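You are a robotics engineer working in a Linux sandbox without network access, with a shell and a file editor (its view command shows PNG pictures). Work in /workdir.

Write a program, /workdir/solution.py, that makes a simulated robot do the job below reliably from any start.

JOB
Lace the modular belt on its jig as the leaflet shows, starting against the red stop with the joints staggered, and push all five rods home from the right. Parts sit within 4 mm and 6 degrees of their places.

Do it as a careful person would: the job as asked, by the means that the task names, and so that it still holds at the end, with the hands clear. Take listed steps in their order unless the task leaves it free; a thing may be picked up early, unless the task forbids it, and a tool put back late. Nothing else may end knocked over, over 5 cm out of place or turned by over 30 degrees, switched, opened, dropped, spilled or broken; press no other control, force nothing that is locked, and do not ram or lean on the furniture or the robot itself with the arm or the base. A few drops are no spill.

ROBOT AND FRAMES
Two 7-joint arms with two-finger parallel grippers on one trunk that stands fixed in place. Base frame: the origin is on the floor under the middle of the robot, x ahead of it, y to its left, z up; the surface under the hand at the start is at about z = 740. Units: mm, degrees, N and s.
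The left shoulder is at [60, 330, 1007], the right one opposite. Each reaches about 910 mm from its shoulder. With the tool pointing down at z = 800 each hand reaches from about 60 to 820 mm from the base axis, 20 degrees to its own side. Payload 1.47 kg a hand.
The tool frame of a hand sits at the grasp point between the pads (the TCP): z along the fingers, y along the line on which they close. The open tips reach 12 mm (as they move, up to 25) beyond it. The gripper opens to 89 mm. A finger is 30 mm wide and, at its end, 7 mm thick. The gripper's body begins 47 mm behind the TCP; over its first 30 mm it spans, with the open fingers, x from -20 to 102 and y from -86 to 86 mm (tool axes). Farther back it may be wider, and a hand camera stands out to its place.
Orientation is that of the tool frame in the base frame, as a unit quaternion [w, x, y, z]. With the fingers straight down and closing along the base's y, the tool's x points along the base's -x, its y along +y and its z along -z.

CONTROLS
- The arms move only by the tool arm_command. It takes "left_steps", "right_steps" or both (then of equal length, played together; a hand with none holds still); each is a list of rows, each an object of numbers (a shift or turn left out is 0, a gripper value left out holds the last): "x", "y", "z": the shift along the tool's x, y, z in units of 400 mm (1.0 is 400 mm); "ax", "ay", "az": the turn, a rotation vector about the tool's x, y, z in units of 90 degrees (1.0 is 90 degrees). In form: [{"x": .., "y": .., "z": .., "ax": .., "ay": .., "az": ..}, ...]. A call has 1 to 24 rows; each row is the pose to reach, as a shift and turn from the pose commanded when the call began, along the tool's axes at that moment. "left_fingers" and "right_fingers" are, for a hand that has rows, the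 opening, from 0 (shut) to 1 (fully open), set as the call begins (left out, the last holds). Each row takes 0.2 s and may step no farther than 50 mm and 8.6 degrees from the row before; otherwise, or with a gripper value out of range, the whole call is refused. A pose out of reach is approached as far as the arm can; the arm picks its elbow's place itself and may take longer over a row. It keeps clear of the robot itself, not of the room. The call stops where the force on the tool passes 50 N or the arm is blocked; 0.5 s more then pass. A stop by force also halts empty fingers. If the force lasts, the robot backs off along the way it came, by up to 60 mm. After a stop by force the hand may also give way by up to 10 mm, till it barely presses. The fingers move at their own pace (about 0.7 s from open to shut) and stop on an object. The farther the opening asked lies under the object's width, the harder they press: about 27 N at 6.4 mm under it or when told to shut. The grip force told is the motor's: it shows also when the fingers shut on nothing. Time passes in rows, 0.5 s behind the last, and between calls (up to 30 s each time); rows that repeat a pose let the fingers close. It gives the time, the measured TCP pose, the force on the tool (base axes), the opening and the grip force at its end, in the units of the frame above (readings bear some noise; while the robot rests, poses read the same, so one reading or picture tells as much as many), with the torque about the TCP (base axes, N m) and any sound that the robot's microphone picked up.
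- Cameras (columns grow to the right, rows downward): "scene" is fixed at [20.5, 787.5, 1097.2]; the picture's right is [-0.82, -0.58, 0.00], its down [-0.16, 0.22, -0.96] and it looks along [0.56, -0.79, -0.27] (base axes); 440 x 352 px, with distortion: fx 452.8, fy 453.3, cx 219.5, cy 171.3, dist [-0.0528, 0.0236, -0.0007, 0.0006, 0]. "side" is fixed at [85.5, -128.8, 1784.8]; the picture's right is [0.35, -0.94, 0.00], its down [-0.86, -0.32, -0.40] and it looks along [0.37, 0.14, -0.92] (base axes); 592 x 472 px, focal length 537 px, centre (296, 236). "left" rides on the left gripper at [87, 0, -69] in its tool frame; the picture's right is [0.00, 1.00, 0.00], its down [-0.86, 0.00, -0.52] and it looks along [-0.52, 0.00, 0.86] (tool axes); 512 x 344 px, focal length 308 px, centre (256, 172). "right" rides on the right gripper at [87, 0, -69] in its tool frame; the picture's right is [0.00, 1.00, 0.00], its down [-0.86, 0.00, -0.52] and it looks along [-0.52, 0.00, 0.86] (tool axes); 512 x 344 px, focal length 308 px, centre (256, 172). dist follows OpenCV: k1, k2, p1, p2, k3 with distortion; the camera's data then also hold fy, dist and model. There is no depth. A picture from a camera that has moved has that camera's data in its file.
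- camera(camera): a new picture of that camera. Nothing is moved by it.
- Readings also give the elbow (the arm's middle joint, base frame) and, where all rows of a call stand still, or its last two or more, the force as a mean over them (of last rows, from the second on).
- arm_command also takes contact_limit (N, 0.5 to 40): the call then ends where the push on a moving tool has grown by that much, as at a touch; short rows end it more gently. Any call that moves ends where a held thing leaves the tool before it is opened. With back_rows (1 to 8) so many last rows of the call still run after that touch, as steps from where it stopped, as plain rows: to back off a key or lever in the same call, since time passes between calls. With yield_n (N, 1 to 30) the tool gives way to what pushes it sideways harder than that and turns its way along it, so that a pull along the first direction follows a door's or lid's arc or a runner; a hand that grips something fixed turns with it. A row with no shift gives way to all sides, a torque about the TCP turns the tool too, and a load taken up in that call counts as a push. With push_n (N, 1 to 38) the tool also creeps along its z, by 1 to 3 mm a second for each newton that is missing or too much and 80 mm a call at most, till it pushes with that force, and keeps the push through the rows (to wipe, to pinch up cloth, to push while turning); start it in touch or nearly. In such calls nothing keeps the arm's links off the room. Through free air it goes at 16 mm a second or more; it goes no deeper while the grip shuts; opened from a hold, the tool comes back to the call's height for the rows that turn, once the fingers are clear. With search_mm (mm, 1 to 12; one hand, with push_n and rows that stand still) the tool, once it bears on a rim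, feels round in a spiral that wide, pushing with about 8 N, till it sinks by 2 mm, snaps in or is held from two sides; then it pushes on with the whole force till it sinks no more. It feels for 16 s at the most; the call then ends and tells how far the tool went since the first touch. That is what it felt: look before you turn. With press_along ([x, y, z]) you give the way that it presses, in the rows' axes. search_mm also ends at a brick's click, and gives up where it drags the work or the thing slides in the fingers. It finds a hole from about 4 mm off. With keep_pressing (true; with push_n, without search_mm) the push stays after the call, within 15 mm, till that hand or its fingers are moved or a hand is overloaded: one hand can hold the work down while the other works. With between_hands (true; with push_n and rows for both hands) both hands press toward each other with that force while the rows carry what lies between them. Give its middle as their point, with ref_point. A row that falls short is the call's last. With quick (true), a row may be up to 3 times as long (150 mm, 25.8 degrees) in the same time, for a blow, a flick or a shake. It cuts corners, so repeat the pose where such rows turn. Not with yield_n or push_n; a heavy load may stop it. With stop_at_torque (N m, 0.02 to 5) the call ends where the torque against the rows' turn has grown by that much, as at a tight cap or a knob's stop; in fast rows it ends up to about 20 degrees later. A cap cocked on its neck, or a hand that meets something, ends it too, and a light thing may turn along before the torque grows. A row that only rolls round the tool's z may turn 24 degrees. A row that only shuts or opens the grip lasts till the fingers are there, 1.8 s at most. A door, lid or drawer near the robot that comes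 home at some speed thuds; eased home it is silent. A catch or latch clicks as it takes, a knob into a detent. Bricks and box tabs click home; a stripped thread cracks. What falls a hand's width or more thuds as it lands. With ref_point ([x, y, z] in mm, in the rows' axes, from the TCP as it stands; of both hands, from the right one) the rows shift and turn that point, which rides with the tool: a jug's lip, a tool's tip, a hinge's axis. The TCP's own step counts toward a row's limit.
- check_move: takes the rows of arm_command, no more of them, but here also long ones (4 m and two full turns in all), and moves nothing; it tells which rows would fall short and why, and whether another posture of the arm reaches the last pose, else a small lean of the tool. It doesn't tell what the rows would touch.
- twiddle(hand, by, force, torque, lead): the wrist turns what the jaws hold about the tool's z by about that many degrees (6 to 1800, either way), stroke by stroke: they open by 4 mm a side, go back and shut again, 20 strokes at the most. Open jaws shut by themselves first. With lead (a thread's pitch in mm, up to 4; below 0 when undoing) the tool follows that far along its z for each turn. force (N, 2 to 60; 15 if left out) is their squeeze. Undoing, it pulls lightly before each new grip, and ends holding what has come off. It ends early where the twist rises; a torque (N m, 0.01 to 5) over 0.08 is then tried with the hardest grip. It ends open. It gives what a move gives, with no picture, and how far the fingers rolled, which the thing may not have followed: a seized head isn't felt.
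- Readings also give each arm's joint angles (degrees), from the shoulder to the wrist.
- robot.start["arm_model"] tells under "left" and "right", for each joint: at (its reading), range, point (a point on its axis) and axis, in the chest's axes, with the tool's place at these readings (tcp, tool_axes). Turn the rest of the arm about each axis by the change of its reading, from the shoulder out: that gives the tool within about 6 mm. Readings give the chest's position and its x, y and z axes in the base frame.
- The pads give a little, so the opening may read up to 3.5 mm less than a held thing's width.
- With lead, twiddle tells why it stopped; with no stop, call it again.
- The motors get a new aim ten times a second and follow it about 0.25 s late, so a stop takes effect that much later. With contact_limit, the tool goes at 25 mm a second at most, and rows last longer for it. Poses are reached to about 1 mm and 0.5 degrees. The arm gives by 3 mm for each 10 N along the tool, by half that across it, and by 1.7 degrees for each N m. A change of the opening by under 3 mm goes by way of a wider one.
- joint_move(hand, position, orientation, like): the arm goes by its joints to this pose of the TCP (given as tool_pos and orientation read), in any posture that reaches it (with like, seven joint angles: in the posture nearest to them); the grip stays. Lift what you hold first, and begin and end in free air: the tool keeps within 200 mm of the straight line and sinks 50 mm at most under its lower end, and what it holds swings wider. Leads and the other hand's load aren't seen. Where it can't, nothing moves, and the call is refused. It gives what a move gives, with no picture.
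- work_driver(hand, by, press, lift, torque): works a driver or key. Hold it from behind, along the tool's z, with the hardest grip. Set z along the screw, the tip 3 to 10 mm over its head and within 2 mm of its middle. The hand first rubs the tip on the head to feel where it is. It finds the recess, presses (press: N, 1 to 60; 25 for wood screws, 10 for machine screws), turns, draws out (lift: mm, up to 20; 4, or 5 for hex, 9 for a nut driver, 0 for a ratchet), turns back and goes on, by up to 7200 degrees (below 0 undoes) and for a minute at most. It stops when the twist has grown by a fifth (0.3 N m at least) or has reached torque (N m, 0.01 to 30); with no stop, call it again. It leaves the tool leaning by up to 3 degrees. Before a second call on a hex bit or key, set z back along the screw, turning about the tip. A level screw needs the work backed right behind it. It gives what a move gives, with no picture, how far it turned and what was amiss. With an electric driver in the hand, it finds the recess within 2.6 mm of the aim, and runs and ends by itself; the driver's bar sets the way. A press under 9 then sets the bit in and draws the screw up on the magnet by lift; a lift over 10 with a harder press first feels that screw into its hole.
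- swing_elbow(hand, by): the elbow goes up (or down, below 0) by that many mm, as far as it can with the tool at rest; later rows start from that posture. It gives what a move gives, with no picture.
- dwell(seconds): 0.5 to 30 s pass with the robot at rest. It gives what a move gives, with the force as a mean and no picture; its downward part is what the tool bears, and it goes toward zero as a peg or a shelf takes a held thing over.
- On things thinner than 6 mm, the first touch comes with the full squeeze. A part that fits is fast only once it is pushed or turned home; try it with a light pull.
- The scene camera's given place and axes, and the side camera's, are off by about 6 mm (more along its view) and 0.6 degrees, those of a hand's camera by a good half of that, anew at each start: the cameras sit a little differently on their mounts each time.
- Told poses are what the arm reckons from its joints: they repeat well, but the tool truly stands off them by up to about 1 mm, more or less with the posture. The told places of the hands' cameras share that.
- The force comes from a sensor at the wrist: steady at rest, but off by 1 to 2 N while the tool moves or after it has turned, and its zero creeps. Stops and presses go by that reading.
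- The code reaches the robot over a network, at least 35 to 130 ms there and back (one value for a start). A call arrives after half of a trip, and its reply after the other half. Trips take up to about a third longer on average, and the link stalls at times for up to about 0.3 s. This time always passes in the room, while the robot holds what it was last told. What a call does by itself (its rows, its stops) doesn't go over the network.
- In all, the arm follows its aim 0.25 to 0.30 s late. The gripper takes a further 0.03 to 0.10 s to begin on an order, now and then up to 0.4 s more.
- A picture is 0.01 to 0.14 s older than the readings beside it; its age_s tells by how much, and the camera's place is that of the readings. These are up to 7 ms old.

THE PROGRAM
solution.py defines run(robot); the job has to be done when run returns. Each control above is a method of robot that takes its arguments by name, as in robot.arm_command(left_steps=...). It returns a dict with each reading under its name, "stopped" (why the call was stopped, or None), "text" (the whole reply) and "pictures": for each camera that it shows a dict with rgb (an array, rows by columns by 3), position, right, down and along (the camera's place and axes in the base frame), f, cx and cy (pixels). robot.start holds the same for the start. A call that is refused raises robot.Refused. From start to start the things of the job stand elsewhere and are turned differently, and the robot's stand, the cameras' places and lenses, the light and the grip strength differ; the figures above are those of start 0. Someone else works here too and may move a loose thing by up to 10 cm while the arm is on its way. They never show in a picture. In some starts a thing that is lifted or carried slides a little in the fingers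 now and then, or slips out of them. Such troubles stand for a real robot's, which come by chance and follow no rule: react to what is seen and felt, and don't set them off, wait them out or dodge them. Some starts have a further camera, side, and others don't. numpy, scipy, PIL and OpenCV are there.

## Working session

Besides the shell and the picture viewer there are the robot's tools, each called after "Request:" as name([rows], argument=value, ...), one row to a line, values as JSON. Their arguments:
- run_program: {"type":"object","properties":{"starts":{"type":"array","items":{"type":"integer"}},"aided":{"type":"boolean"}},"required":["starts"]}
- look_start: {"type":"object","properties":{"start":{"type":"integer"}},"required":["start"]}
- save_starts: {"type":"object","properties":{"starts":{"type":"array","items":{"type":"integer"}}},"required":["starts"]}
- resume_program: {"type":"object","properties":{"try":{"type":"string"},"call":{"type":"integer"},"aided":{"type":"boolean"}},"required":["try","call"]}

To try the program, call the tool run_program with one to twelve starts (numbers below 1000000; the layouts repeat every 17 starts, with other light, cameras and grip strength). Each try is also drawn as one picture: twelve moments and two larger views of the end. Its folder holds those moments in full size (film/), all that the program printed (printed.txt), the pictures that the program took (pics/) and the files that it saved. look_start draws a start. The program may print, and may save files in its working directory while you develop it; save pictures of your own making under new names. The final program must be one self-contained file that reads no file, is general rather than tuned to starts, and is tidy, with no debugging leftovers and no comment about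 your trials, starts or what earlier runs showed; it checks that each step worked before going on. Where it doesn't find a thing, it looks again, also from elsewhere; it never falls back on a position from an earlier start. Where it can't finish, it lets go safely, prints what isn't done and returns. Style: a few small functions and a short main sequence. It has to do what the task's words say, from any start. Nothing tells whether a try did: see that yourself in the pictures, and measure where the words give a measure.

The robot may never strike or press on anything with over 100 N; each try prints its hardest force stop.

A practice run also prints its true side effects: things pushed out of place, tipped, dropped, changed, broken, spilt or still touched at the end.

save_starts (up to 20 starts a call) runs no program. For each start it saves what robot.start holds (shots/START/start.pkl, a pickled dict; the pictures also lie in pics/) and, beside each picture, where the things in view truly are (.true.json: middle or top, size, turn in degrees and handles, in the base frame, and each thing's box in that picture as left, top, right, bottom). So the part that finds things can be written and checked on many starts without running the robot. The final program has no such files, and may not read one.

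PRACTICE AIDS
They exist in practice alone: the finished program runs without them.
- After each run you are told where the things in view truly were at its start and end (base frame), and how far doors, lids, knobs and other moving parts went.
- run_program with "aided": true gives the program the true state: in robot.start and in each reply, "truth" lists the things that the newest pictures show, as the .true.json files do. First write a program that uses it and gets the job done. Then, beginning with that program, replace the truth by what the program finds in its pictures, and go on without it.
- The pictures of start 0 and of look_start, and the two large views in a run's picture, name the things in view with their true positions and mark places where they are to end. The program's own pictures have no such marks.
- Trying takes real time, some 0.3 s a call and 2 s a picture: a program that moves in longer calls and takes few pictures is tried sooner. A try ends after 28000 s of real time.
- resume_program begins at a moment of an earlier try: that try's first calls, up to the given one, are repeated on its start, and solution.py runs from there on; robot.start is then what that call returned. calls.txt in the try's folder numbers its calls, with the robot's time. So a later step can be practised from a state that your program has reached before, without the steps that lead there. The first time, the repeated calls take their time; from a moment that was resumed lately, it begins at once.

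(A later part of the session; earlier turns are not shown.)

Request:
run_program(starts=[1,3,4,5,6,7,8,9,10,11,13,14], aided=true)

```text
start 1: the program ran to its end; ended at 693 s after 414 calls; force stops 0; side effects: none; picture: runs/007_start1/film.png
truly, at the start (base frame, mm): long belt module middle [671.0, 294.0, 747.0], turned -90.0 degrees; short belt module middle [396.0, -406.0, 747.0], turned -89.0 degrees; short flight module middle [347.0, 335.0, 760.0], turned -91.0 degrees; long flight module middle [662.0, 154.0, 760.0], turned -117.0 degrees; long belt module middle [560.0, 102.0, 747.0], turned -80.0 degrees; short belt module middle [465.0, -154.0, 747.0], turned -83.0 degrees; short belt module middle [357.0, -176.0, 747.0], turned -87.0 degrees; long belt module middle [459.0, 326.0, 747.0], turned -92.0 degrees; long flight module middle [546.0, 277.0, 760.0], turned -77.0 degrees; short flight module middle [441.0, 228.0, 760.0], turned -92.0 degrees; short belt module middle [357.0, 113.0, 747.0], turned -118.0 degrees; long belt module middle [459.0, 107.0, 747.0], turned -85.0 degrees; hinge rod middle [466.0, -321.0, 757.0], turned 180.0 degrees; hinge rod middle [506.0, -321.0, 757.0], turned 180.0 degrees; hinge rod middle [546.0, -321.0, 757.0], turned 180.0 degrees; hinge rod middle [586.0, -321.0, 757.0], turned 180.0 degrees
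truly, at the end (base frame, mm): long belt module middle [422.0, -43.0, 777.0], turned -89.0 degrees; short belt module middle [421.0, 29.0, 777.0], turned -90.0 degrees; short flight module middle [460.0, -67.0, 790.0], turned -90.0 degrees; long flight module middle [573.0, -43.0, 790.0], turned -90.0 degrees; long belt module middle [610.0, 5.0, 777.0], turned -90.0 degrees; short belt module middle [535.0, -67.0, 777.0], turned -90.0 degrees; short belt module middle [498.0, 29.0, 777.0], turned -90.0 degrees; long belt module middle [498.0, -43.0, 777.0], turned -90.0 degrees; long flight module middle [460.0, 5.0, 790.0], turned -90.0 degrees; short flight module middle [573.0, 29.0, 790.0], turned -90.0 degrees; short belt module middle [610.0, -67.0, 777.0], turned -90.0 degrees; long belt module middle [535.0, 5.0, 777.0], turned -90.0 degrees; hinge rod middle [479.0, -23.0, 777.0], turned -180.0 degrees; hinge rod middle [517.0, -23.0, 777.0], turned -180.0 degrees; hinge rod middle [554.0, -23.0, 777.0], turned -180.0 degrees; hinge rod middle [591.0, -23.0, 777.0], turned -180.0 degrees

start 3: the program ran to its end; ended at 627 s after 389 calls; force stops 0; side effects: none; picture: runs/007_start3/film.png
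truly, at the start (base frame, mm): long belt module middle [638.0, 256.0, 747.0], turned -67.0 degrees; short belt module middle [385.0, -353.0, 747.0], turned -95.0 degrees; short flight module middle [369.0, 316.0, 760.0], turned -69.0 degrees; long flight module middle [668.0, 134.0, 760.0], turned -88.0 degrees; long belt module middle [540.0, 117.0, 747.0], turned -88.0 degrees; short belt module middle [469.0, -172.0, 747.0], turned -85.0 degrees; short belt module middle [392.0, -191.0, 747.0], turned -79.0 degrees; long belt module middle [466.0, 320.0, 747.0], turned -93.0 degrees; long flight module middle [543.0, 275.0, 760.0], turned -98.0 degrees; short flight module middle [369.0, 243.0, 760.0], turned -87.0 degrees; short belt module middle [368.0, 119.0, 747.0], turned -68.0 degrees; long belt module middle [458.0, 185.0, 747.0], turned -84.0 degrees; hinge rod middle [466.0, -321.0, 757.0], turned 180.0 degrees; hinge rod middle [506.0, -321.0, 757.0], turned 180.0 degrees; hinge rod middle [546.0, -321.0, 757.0], turned 180.0 degrees; hinge rod middle [586.0, -321.0, 757.0], turned 180.0 degrees
truly, at the end (base frame, mm): long belt module middle [498.0, -43.0, 777.0], turned -90.0 degrees; short belt module middle [422.0, 29.0, 777.0], turned -90.0 degrees; short flight module middle [460.0, -67.0, 790.0], turned -90.0 degrees; long flight module middle [573.0, -43.0, 790.0], turned -90.0 degrees; long belt module middle [610.0, 5.0, 777.0], turned -90.0 degrees; short belt module middle [535.0, -67.0, 777.0], turned -90.0 degrees; short belt module middle [498.0, 29.0, 777.0], turned -90.0 degrees; long belt module middle [422.0, -43.0, 777.0], turned -90.0 degrees; long flight module middle [460.0, 5.0, 790.0], turned -90.0 degrees; short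 flight module middle [573.0, 29.0, 790.0], turned -90.0 degrees; short belt module middle [610.0, -67.0, 777.0], turned -90.0 degrees; long belt module middle [535.0, 5.0, 777.0], turned -90.0 degrees; hinge rod middle [479.0, -23.0, 777.0], turned -180.0 degrees; hinge rod middle [517.0, -23.0, 777.0], turned -180.0 degrees; hinge rod middle [554.0, -23.0, 777.0], turned 180.0 degrees; hinge rod middle [592.0, -23.0, 777.0], turned 180.0 degrees

start 4: the program ran to its end; ended at 669 s after 402 calls; force stops 0; side effects: none; picture: runs/007_start4/film.png
truly, at the start (base frame, mm): long belt module middle [654.0, 319.0, 747.0], turned -63.0 degrees; short belt module middle [388.0, -341.0, 747.0], turned -68.0 degrees; short flight module middle [359.0, 336.0, 760.0], turned -119.0 degrees; long flight module middle [638.0, 161.0, 760.0], turned -113.0 degrees; long belt module middle [550.0, 167.0, 747.0], turned -86.0 degrees; short belt module middle [364.0, -260.0, 747.0], turned -86.0 degrees; short belt module middle [470.0, -132.0, 747.0], turned -116.0 degrees; long belt module middle [463.0, 321.0, 747.0], turned -95.0 degrees; long flight module middle [549.0, 319.0, 760.0], turned -107.0 degrees; short flight module middle [356.0, 212.0, 760.0], turned -86.0 degrees; short belt module middle [356.0, 143.0, 747.0], turned -91.0 degrees; long belt module middle [459.0, 181.0, 747.0], turned -100.0 degrees; hinge rod middle [466.0, -321.0, 757.0], turned 180.0 degrees; hinge rod middle [506.0, -321.0, 757.0], turned 180.0 degrees; hinge rod middle [546.0, -321.0, 757.0], turned 180.0 degrees; hinge rod middle [586.0, -321.0, 757.0], turned 180.0 degrees
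truly, at the end (base frame, mm): long belt module middle [422.0, -43.0, 777.0], turned -90.0 degrees; short belt module middle [422.0, 29.0, 777.0], turned -90.0 degrees; short flight module middle [460.0, -67.0, 790.0], turned -90.0 degrees; long flight module middle [573.0, -43.0, 790.0], turned -90.0 degrees; long belt module middle [610.0, 5.0, 777.0], turned -90.0 degrees; short belt module middle [497.0, 29.0, 777.0], turned -90.0 degrees; short belt module middle [535.0, -67.0, 777.0], turned -90.0 degrees; long belt module middle [498.0, -43.0, 777.0], turned -90.0 degrees; long flight module middle [460.0, 5.0, 790.0], turned -90.0 degrees; short flight module middle [573.0, 29.0, 790.0], turned -90.0 degrees; short belt module middle [610.0, -67.0, 777.0], turned -90.0 degrees; long belt module middle [535.0, 5.0, 777.0], turned -90.0 degrees; hinge rod middle [478.0, -23.0, 777.0], turned -180.0 degrees; hinge rod middle [516.0, -23.0, 777.0], turned -180.0 degrees; hinge rod middle [592.0, -23.0, 777.0], turned -180.0 degrees; hinge rod middle [441.0, -23.0, 777.0], turned 0.0 degrees

start 5: the program ran to its end; ended at 657 s after 412 calls; force stops 0; side effects: none; picture: runs/007_start5/film.png
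truly, at the start (base frame, mm): long belt module middle [725.0, 277.0, 747.0], turned -88.0 degrees; short belt module middle [363.0, -352.0, 747.0], turned -90.0 degrees; short flight module middle [351.0, 325.0, 760.0], turned -103.0 degrees; long flight module middle [692.0, 77.0, 760.0], turned -90.0 degrees; long belt module middle [576.0, 157.0, 747.0], turned -67.0 degrees; short belt module middle [380.0, -261.0, 747.0], turned -95.0 degrees; short belt module middle [436.0, -148.0, 747.0], turned -79.0 degrees; long belt module middle [455.0, 289.0, 747.0], turned -88.0 degrees; long flight module middle [552.0, 297.0, 760.0], turned -77.0 degrees; short flight module middle [352.0, 226.0, 760.0], turned -99.0 degrees; short belt module middle [356.0, 125.0, 747.0], turned -92.0 degrees; long belt module middle [455.0, 134.0, 747.0], turned -99.0 degrees; hinge rod middle [466.0, -321.0, 757.0], turned 180.0 degrees; hinge rod middle [506.0, -321.0, 757.0], turned 180.0 degrees; hinge rod middle [546.0, -321.0, 757.0], turned 180.0 degrees; hinge rod middle [586.0, -321.0, 757.0], turned 180.0 degrees
truly, at the end (base frame, mm): long belt module middle [421.0, -43.0, 777.0], turned -90.0 degrees; short belt module middle [421.0, 29.0, 777.0], turned -90.0 degrees; short flight module middle [459.0, -67.0, 789.0], turned -90.0 degrees; long flight module middle [459.0, 5.0, 790.0], turned -90.0 degrees; long belt module middle [610.0, 5.0, 777.0], turned -90.0 degrees; short belt module middle [497.0, 29.0, 777.0], turned -90.0 degrees; short belt module middle [535.0, -67.0, 777.0], turned -90.0 degrees; long belt module middle [497.0, -43.0, 777.0], turned -90.0 degrees; long flight module middle [573.0, -43.0, 790.0], turned -90.0 degrees; short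 flight module middle [573.0, 29.0, 790.0], turned -90.0 degrees; short belt module middle [610.0, -67.0, 777.0], turned -90.0 degrees; long belt module middle [535.0, 5.0, 777.0], turned -90.0 degrees; hinge rod middle [478.0, -23.0, 777.0], turned 180.0 degrees; hinge rod middle [516.0, -23.0, 777.0], turned 180.0 degrees; hinge rod middle [554.0, -24.0, 777.0], turned 180.0 degrees; hinge rod middle [591.0, -23.0, 777.0], turned 0.0 degrees

start 6: the program ran to its end; ended at 665 s after 412 calls; force stops 0; side effects: none; picture: runs/007_start6/film.png
truly, at the start (base frame, mm): long belt module middle [640.0, 332.0, 747.0], turned -108.0 degrees; short belt module middle [387.0, -371.0, 747.0], turned -83.0 degrees; short flight module middle [356.0, 308.0, 760.0], turned -109.0 degrees; long flight module middle [640.0, 172.0, 760.0], turned -86.0 degrees; long belt module middle [548.0, 119.0, 747.0], turned -84.0 degrees; short belt module middle [481.0, -144.0, 747.0], turned -57.0 degrees; short belt module middle [357.0, -211.0, 747.0], turned -93.0 degrees; long belt module middle [464.0, 278.0, 747.0], turned -88.0 degrees; long flight module middle [547.0, 289.0, 760.0], turned -101.0 degrees; short flight module middle [361.0, 224.0, 760.0], turned -86.0 degrees; short belt module middle [366.0, 139.0, 747.0], turned -82.0 degrees; long belt module middle [468.0, 137.0, 747.0], turned -83.0 degrees; hinge rod middle [466.0, -321.0, 757.0], turned 180.0 degrees; hinge rod middle [506.0, -321.0, 757.0], turned 180.0 degrees; hinge rod middle [546.0, -321.0, 757.0], turned 180.0 degrees; hinge rod middle [586.0, -321.0, 757.0], turned 180.0 degrees
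truly, at the end (base frame, mm): long belt module middle [422.0, -43.0, 777.0], turned -90.0 degrees; short belt module middle [422.0, 29.0, 777.0], turned -90.0 degrees; short flight module middle [460.0, -67.0, 790.0], turned -90.0 degrees; long flight module middle [573.0, -43.0, 790.0], turned -90.0 degrees; long belt module middle [610.0, 5.0, 777.0], turned -90.0 degrees; short belt module middle [535.0, -67.0, 777.0], turned -90.0 degrees; short belt module middle [497.0, 29.0, 777.0], turned -90.0 degrees; long belt module middle [498.0, -43.0, 777.0], turned -90.0 degrees; long flight module middle [460.0, 5.0, 790.0], turned -90.0 degrees; short flight module middle [573.0, 29.0, 790.0], turned -90.0 degrees; short belt module middle [610.0, -67.0, 777.0], turned -90.0 degrees; long belt module middle [535.0, 5.0, 777.0], turned -90.0 degrees; hinge rod middle [479.0, -23.0, 777.0], turned -180.0 degrees; hinge rod middle [517.0, -23.0, 777.0], turned -180.0 degrees; hinge rod middle [554.0, -23.0, 777.0], turned -180.0 degrees; hinge rod middle [592.0, -23.0, 777.0], turned 0.0 degrees

start 7: the program ran to its end; ended at 644 s after 398 calls; force stops 0; side effects: none; picture: runs/007_start7/film.png
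truly, at the start (base frame, mm): long belt module middle [666.0, 247.0, 747.0], turned -99.0 degrees; short belt module middle [393.0, -385.0, 747.0], turned -100.0 degrees; short flight module middle [455.0, 224.0, 760.0], turned -85.0 degrees; long flight module middle [648.0, 117.0, 760.0], turned -52.0 degrees; long belt module middle [544.0, 161.0, 747.0], turned -91.0 degrees; short belt module middle [370.0, -284.0, 747.0], turned -81.0 degrees; short belt module middle [491.0, -191.0, 747.0], turned -115.0 degrees; long belt module middle [461.0, 322.0, 747.0], turned -81.0 degrees; long flight module middle [547.0, 284.0, 760.0], turned -85.0 degrees; short flight module middle [360.0, 240.0, 760.0], turned -108.0 degrees; short belt module middle [370.0, 130.0, 747.0], turned -76.0 degrees; long belt module middle [458.0, 110.0, 747.0], turned -103.0 degrees; hinge rod middle [466.0, -321.0, 757.0], turned 180.0 degrees; hinge rod middle [506.0, -321.0, 757.0], turned 180.0 degrees; hinge rod middle [546.0, -321.0, 757.0], turned 180.0 degrees; hinge rod middle [586.0, -321.0, 757.0], turned 180.0 degrees
truly, at the end (base frame, mm): long belt module middle [421.0, -43.0, 777.0], turned -90.0 degrees; short belt module middle [422.0, 29.0, 777.0], turned -90.0 degrees; short flight module middle [573.0, 29.0, 790.0], turned -90.0 degrees; long flight module middle [573.0, -43.0, 790.0], turned -90.0 degrees; long belt module middle [535.0, 5.0, 777.0], turned -90.0 degrees; short belt module middle [497.0, 29.0, 777.0], turned -90.0 degrees; short belt module middle [535.0, -67.0, 777.0], turned -90.0 degrees; long belt module middle [498.0, -43.0, 777.0], turned -90.0 degrees; long flight module middle [459.0, 5.0, 789.0], turned -90.0 degrees; short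 flight module middle [460.0, -67.0, 790.0], turned -90.0 degrees; short belt module middle [610.0, -67.0, 777.0], turned -90.0 degrees; long belt module middle [610.0, 5.0, 777.0], turned -90.0 degrees; hinge rod middle [478.0, -23.0, 777.0], turned -180.0 degrees; hinge rod middle [516.0, -23.0, 777.0], turned -180.0 degrees; hinge rod middle [554.0, -23.0, 777.0], turned -180.0 degrees; hinge rod middle [591.0, -23.0, 777.0], turned -180.0 degrees

start 8: the program ran to its end; ended at 635 s after 400 calls; force stops 0; side effects: none; picture: runs/007_start8/film.png
truly, at the start (base frame, mm): long belt module middle [630.0, 325.0, 747.0], turned -109.0 degrees; short belt module middle [411.0, -414.0, 747.0], turned -78.0 degrees; short flight module middle [357.0, 328.0, 760.0], turned -63.0 degrees; long flight module middle [619.0, 168.0, 760.0], turned -90.0 degrees; long belt module middle [546.0, 117.0, 747.0], turned -83.0 degrees; short belt module middle [390.0, -305.0, 747.0], turned -88.0 degrees; short belt module middle [395.0, -220.0, 747.0], turned -113.0 degrees; long belt module middle [470.0, 287.0, 747.0], turned -89.0 degrees; long flight module middle [541.0, 283.0, 760.0], turned -93.0 degrees; short flight module middle [352.0, 224.0, 760.0], turned -94.0 degrees; short belt module middle [369.0, 118.0, 747.0], turned -103.0 degrees; long belt module middle [456.0, 148.0, 747.0], turned -86.0 degrees; hinge rod middle [466.0, -321.0, 757.0], turned 180.0 degrees; hinge rod middle [506.0, -321.0, 757.0], turned 180.0 degrees; hinge rod middle [546.0, -321.0, 757.0], turned 180.0 degrees; hinge rod middle [586.0, -321.0, 757.0], turned 180.0 degrees
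truly, at the end (base frame, mm): long belt module middle [422.0, -43.0, 777.0], turned -89.0 degrees; short belt module middle [421.0, 29.0, 777.0], turned -90.0 degrees; short flight module middle [460.0, -67.0, 790.0], turned -90.0 degrees; long flight module middle [573.0, -43.0, 790.0], turned -90.0 degrees; long belt module middle [610.0, 5.0, 777.0], turned -90.0 degrees; short belt module middle [497.0, 29.0, 777.0], turned -90.0 degrees; short belt module middle [535.0, -67.0, 777.0], turned -90.0 degrees; long belt module middle [498.0, -43.0, 777.0], turned -90.0 degrees; long flight module middle [459.0, 5.0, 790.0], turned -90.0 degrees; short flight module middle [573.0, 29.0, 790.0], turned -90.0 degrees; short belt module middle [610.0, -67.0, 777.0], turned -90.0 degrees; long belt module middle [535.0, 5.0, 777.0], turned -90.0 degrees; hinge rod middle [478.0, -23.0, 777.0], turned 180.0 degrees; hinge rod middle [516.0, -23.0, 777.0], turned -179.0 degrees; hinge rod middle [554.0, -23.0, 777.0], turned -180.0 degrees; hinge rod middle [591.0, -23.0, 777.0], turned -180.0 degrees

start 9: the program ran to its end; ended at 609 s after 387 calls; force stops 0; side effects: none; picture: runs/007_start9/film.png
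truly, at the start (base frame, mm): long belt module middle [661.0, 296.0, 747.0], turned -64.0 degrees; short belt module middle [355.0, -387.0, 747.0], turned -85.0 degrees; short flight module middle [381.0, 325.0, 760.0], turned -85.0 degrees; long flight module middle [638.0, 135.0, 760.0], turned -90.0 degrees; long belt module middle [547.0, 139.0, 747.0], turned -74.0 degrees; short belt module middle [495.0, -157.0, 747.0], turned -113.0 degrees; short belt module middle [386.0, -234.0, 747.0], turned -77.0 degrees; long belt module middle [452.0, 279.0, 747.0], turned -91.0 degrees; long flight module middle [547.0, 310.0, 760.0], turned -103.0 degrees; short flight module middle [351.0, 244.0, 760.0], turned -87.0 degrees; short belt module middle [382.0, 138.0, 747.0], turned -88.0 degrees; long belt module middle [460.0, 156.0, 747.0], turned -83.0 degrees; hinge rod middle [466.0, -321.0, 757.0], turned 180.0 degrees; hinge rod middle [506.0, -321.0, 757.0], turned 180.0 degrees; hinge rod middle [546.0, -321.0, 757.0], turned 180.0 degrees; hinge rod middle [586.0, -321.0, 757.0], turned 180.0 degrees
truly, at the end (base frame, mm): long belt module middle [421.0, -43.0, 777.0], turned -90.0 degrees; short belt module middle [421.0, 29.0, 777.0], turned -90.0 degrees; short flight module middle [459.0, -67.0, 790.0], turned -90.0 degrees; long flight module middle [573.0, -43.0, 790.0], turned -90.0 degrees; long belt module middle [610.0, 5.0, 777.0], turned -90.0 degrees; short belt module middle [535.0, -67.0, 777.0], turned -90.0 degrees; short belt module middle [497.0, 29.0, 777.0], turned -90.0 degrees; long belt module middle [497.0, -43.0, 777.0], turned -90.0 degrees; long flight module middle [459.0, 5.0, 790.0], turned -90.0 degrees; short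 flight module middle [573.0, 29.0, 790.0], turned -90.0 degrees; short belt module middle [610.0, -67.0, 777.0], turned -90.0 degrees; long belt module middle [535.0, 5.0, 777.0], turned -90.0 degrees; hinge rod middle [478.0, -23.0, 777.0], turned 180.0 degrees; hinge rod middle [516.0, -23.0, 777.0], turned -180.0 degrees; hinge rod middle [554.0, -23.0, 777.0], turned 180.0 degrees; hinge rod middle [591.0, -23.0, 777.0], turned -180.0 degrees

start 10: the program ran to its end; ended at 639 s after 394 calls; force stops 0; side effects: none; picture: runs/007_start10/film.png
truly, at the start (base frame, mm): long belt module middle [659.0, 280.0, 747.0], turned -83.0 degrees; short belt module middle [382.0, -379.0, 747.0], turned -97.0 degrees; short flight module middle [377.0, 333.0, 760.0], turned -73.0 degrees; long flight module middle [634.0, 151.0, 760.0], turned -96.0 degrees; long belt module middle [544.0, 145.0, 747.0], turned -83.0 degrees; short belt module middle [478.0, -180.0, 747.0], turned -78.0 degrees; short belt module middle [393.0, -218.0, 747.0], turned -91.0 degrees; long belt module middle [461.0, 330.0, 747.0], turned -98.0 degrees; long flight module middle [547.0, 290.0, 760.0], turned -88.0 degrees; short flight module middle [356.0, 248.0, 760.0], turned -63.0 degrees; short belt module middle [361.0, 152.0, 747.0], turned -91.0 degrees; long belt module middle [457.0, 138.0, 747.0], turned -91.0 degrees; hinge rod middle [466.0, -321.0, 757.0], turned 180.0 degrees; hinge rod middle [506.0, -321.0, 757.0], turned 180.0 degrees; hinge rod middle [546.0, -321.0, 757.0], turned 180.0 degrees; hinge rod middle [586.0, -321.0, 757.0], turned 180.0 degrees
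truly, at the end (base frame, mm): long belt module middle [421.0, -43.0, 777.0], turned -90.0 degrees; short belt module middle [422.0, 29.0, 777.0], turned -90.0 degrees; short flight module middle [459.0, -67.0, 790.0], turned -90.0 degrees; long flight module middle [573.0, -43.0, 790.0], turned -90.0 degrees; long belt module middle [610.0, 5.0, 777.0], turned -90.0 degrees; short belt module middle [535.0, -67.0, 777.0], turned -90.0 degrees; short belt module middle [497.0, 29.0, 777.0], turned -90.0 degrees; long belt module middle [498.0, -43.0, 777.0], turned -90.0 degrees; long flight module middle [460.0, 5.0, 790.0], turned -90.0 degrees; short flight module middle [573.0, 29.0, 790.0], turned -90.0 degrees; short belt module middle [610.0, -67.0, 777.0], turned -90.0 degrees; long belt module middle [535.0, 5.0, 777.0], turned -90.0 degrees; hinge rod middle [479.0, -23.0, 777.0], turned -180.0 degrees; hinge rod middle [517.0, -23.0, 777.0], turned 180.0 degrees; hinge rod middle [554.0, -23.0, 777.0], turned -180.0 degrees; hinge rod middle [591.0, -23.0, 777.0], turned -180.0 degrees

start 11: the program ran to its end; ended at 691 s after 431 calls; force stops 1, the hardest at 50 N; side effects: none; picture: runs/007_start11/film.png
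truly, at the start (base frame, mm): long belt module middle [664.0, 313.0, 747.0], turned -105.0 degrees; short belt module middle [385.0, -406.0, 747.0], turned -104.0 degrees; short flight module middle [359.0, 294.0, 760.0], turned -53.0 degrees; long flight module middle [642.0, 157.0, 760.0], turned -91.0 degrees; long belt module middle [562.0, 166.0, 747.0], turned -98.0 degrees; short belt module middle [359.0, -305.0, 747.0], turned -109.0 degrees; short belt module middle [366.0, -188.0, 747.0], turned -76.0 degrees; long belt module middle [464.0, 310.0, 747.0], turned -94.0 degrees; long flight module middle [546.0, 335.0, 760.0], turned -93.0 degrees; short flight module middle [367.0, 214.0, 760.0], turned -96.0 degrees; short belt module middle [359.0, 125.0, 747.0], turned -65.0 degrees; long belt module middle [455.0, 127.0, 747.0], turned -97.0 degrees; hinge rod middle [466.0, -321.0, 757.0], turned 180.0 degrees; hinge rod middle [506.0, -321.0, 757.0], turned 180.0 degrees; hinge rod middle [546.0, -321.0, 757.0], turned 180.0 degrees; hinge rod middle [586.0, -321.0, 757.0], turned 180.0 degrees
truly, at the end (base frame, mm): long belt module middle [422.0, -43.0, 777.0], turned -89.0 degrees; short belt module middle [422.0, 29.0, 777.0], turned -90.0 degrees; short flight module middle [460.0, -67.0, 790.0], turned -90.0 degrees; long flight module middle [573.0, -43.0, 790.0], turned -90.0 degrees; long belt module middle [535.0, 5.0, 777.0], turned -90.0 degrees; short belt module middle [497.0, 29.0, 777.0], turned -90.0 degrees; short belt module middle [535.0, -67.0, 777.0], turned -90.0 degrees; long belt module middle [498.0, -43.0, 777.0], turned -90.0 degrees; long flight module middle [459.0, 5.0, 790.0], turned -90.0 degrees; short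 flight module middle [573.0, 29.0, 790.0], turned -90.0 degrees; short belt module middle [610.0, -67.0, 777.0], turned -90.0 degrees; long belt module middle [610.0, 5.0, 777.0], turned -90.0 degrees; hinge rod middle [479.0, -23.0, 777.0], turned -180.0 degrees; hinge rod middle [517.0, -23.0, 777.0], turned -180.0 degrees; hinge rod middle [554.0, -23.0, 777.0], turned -180.0 degrees; hinge rod middle [591.0, -23.0, 777.0], turned -180.0 degrees

start 13: the program ran to its end; ended at 639 s after 407 calls; force stops 0; side effects: none; picture: runs/007_start13/film.png
truly, at the start (base frame, mm): long belt module middle [641.0, 267.0, 747.0], turned -70.0 degrees; short belt module middle [402.0, -360.0, 747.0], turned -89.0 degrees; short flight module middle [364.0, 346.0, 760.0], turned -107.0 degrees; long flight module middle [643.0, 144.0, 760.0], turned -61.0 degrees; long belt module middle [556.0, 117.0, 747.0], turned -89.0 degrees; short belt module middle [472.0, -193.0, 747.0], turned -106.0 degrees; short belt module middle [345.0, -185.0, 747.0], turned -89.0 degrees; long belt module middle [457.0, 278.0, 747.0], turned -98.0 degrees; long flight module middle [552.0, 338.0, 760.0], turned -97.0 degrees; short flight module middle [359.0, 253.0, 760.0], turned -82.0 degrees; short belt module middle [377.0, 106.0, 747.0], turned -83.0 degrees; long belt module middle [463.0, 112.0, 747.0], turned -81.0 degrees; hinge rod middle [466.0, -321.0, 757.0], turned 180.0 degrees; hinge rod middle [506.0, -321.0, 757.0], turned 180.0 degrees; hinge rod middle [546.0, -321.0, 757.0], turned 180.0 degrees; hinge rod middle [586.0, -321.0, 757.0], turned 180.0 degrees
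truly, at the end (base frame, mm): long belt module middle [421.0, -43.0, 777.0], turned -90.0 degrees; short belt module middle [421.0, 29.0, 777.0], turned -90.0 degrees; short flight module middle [459.0, -67.0, 790.0], turned -90.0 degrees; long flight module middle [573.0, -43.0, 790.0], turned -90.0 degrees; long belt module middle [610.0, 5.0, 777.0], turned -90.0 degrees; short belt module middle [535.0, -67.0, 777.0], turned -90.0 degrees; short belt module middle [497.0, 29.0, 777.0], turned -90.0 degrees; long belt module middle [498.0, -43.0, 777.0], turned -90.0 degrees; long flight module middle [459.0, 5.0, 790.0], turned -90.0 degrees; short flight module middle [573.0, 29.0, 790.0], turned -90.0 degrees; short belt module middle [610.0, -67.0, 777.0], turned -90.0 degrees; long belt module middle [535.0, 5.0, 777.0], turned -90.0 degrees; hinge rod middle [516.0, -23.0, 777.0], turned -180.0 degrees; hinge rod middle [478.0, -23.0, 777.0], turned -179.0 degrees; hinge rod middle [554.0, -23.0, 777.0], turned -180.0 degrees; hinge rod middle [591.0, -23.0, 777.0], turned -180.0 degrees

start 14: the program ran to its end; ended at 694 s after 428 calls; force stops 0; side effects: none; picture: runs/007_start14/film.png
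truly, at the start (base frame, mm): long belt module middle [645.0, 248.0, 747.0], turned -103.0 degrees; short belt module middle [401.0, -387.0, 747.0], turned -76.0 degrees; short flight module middle [354.0, 294.0, 760.0], turned -82.0 degrees; long flight module middle [673.0, 93.0, 760.0], turned -72.0 degrees; long belt module middle [566.0, 97.0, 747.0], turned -84.0 degrees; short belt module middle [361.0, -303.0, 747.0], turned -77.0 degrees; short belt module middle [497.0, -182.0, 747.0], turned -57.0 degrees; long belt module middle [458.0, 316.0, 747.0], turned -101.0 degrees; long flight module middle [553.0, 325.0, 760.0], turned -82.0 degrees; short flight module middle [344.0, 200.0, 760.0], turned -88.0 degrees; short belt module middle [362.0, 129.0, 747.0], turned -87.0 degrees; long belt module middle [465.0, 162.0, 747.0], turned -69.0 degrees; hinge rod middle [466.0, -321.0, 757.0], turned 180.0 degrees; hinge rod middle [506.0, -321.0, 757.0], turned 180.0 degrees; hinge rod middle [546.0, -321.0, 757.0], turned 180.0 degrees; hinge rod middle [586.0, -321.0, 757.0], turned 180.0 degrees
truly, at the end (base frame, mm): long belt module middle [535.0, 5.0, 777.0], turned -90.0 degrees; short belt module middle [421.0, 29.0, 777.0], turned -90.0 degrees; short flight module middle [460.0, -67.0, 790.0], turned -90.0 degrees; long flight module middle [460.0, 5.0, 790.0], turned -90.0 degrees; long belt module middle [610.0, 5.0, 777.0], turned -90.0 degrees; short belt module middle [497.0, 29.0, 777.0], turned -90.0 degrees; short belt module middle [535.0, -67.0, 777.0], turned -90.0 degrees; long belt module middle [497.0, -43.0, 777.0], turned -90.0 degrees; long flight module middle [573.0, -43.0, 790.0], turned -90.0 degrees; short flight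 module middle [573.0, 29.0, 790.0], turned -90.0 degrees; short belt module middle [610.0, -67.0, 777.0], turned -90.0 degrees; long belt module middle [422.0, -43.0, 777.0], turned -90.0 degrees; hinge rod middle [478.0, -23.0, 777.0], turned -180.0 degrees; hinge rod middle [516.0, -23.0, 777.0], turned -180.0 degrees; hinge rod middle [554.0, -23.0, 777.0], turned -180.0 degrees; hinge rod middle [592.0, -23.0, 777.0], turned 180.0 degrees
```

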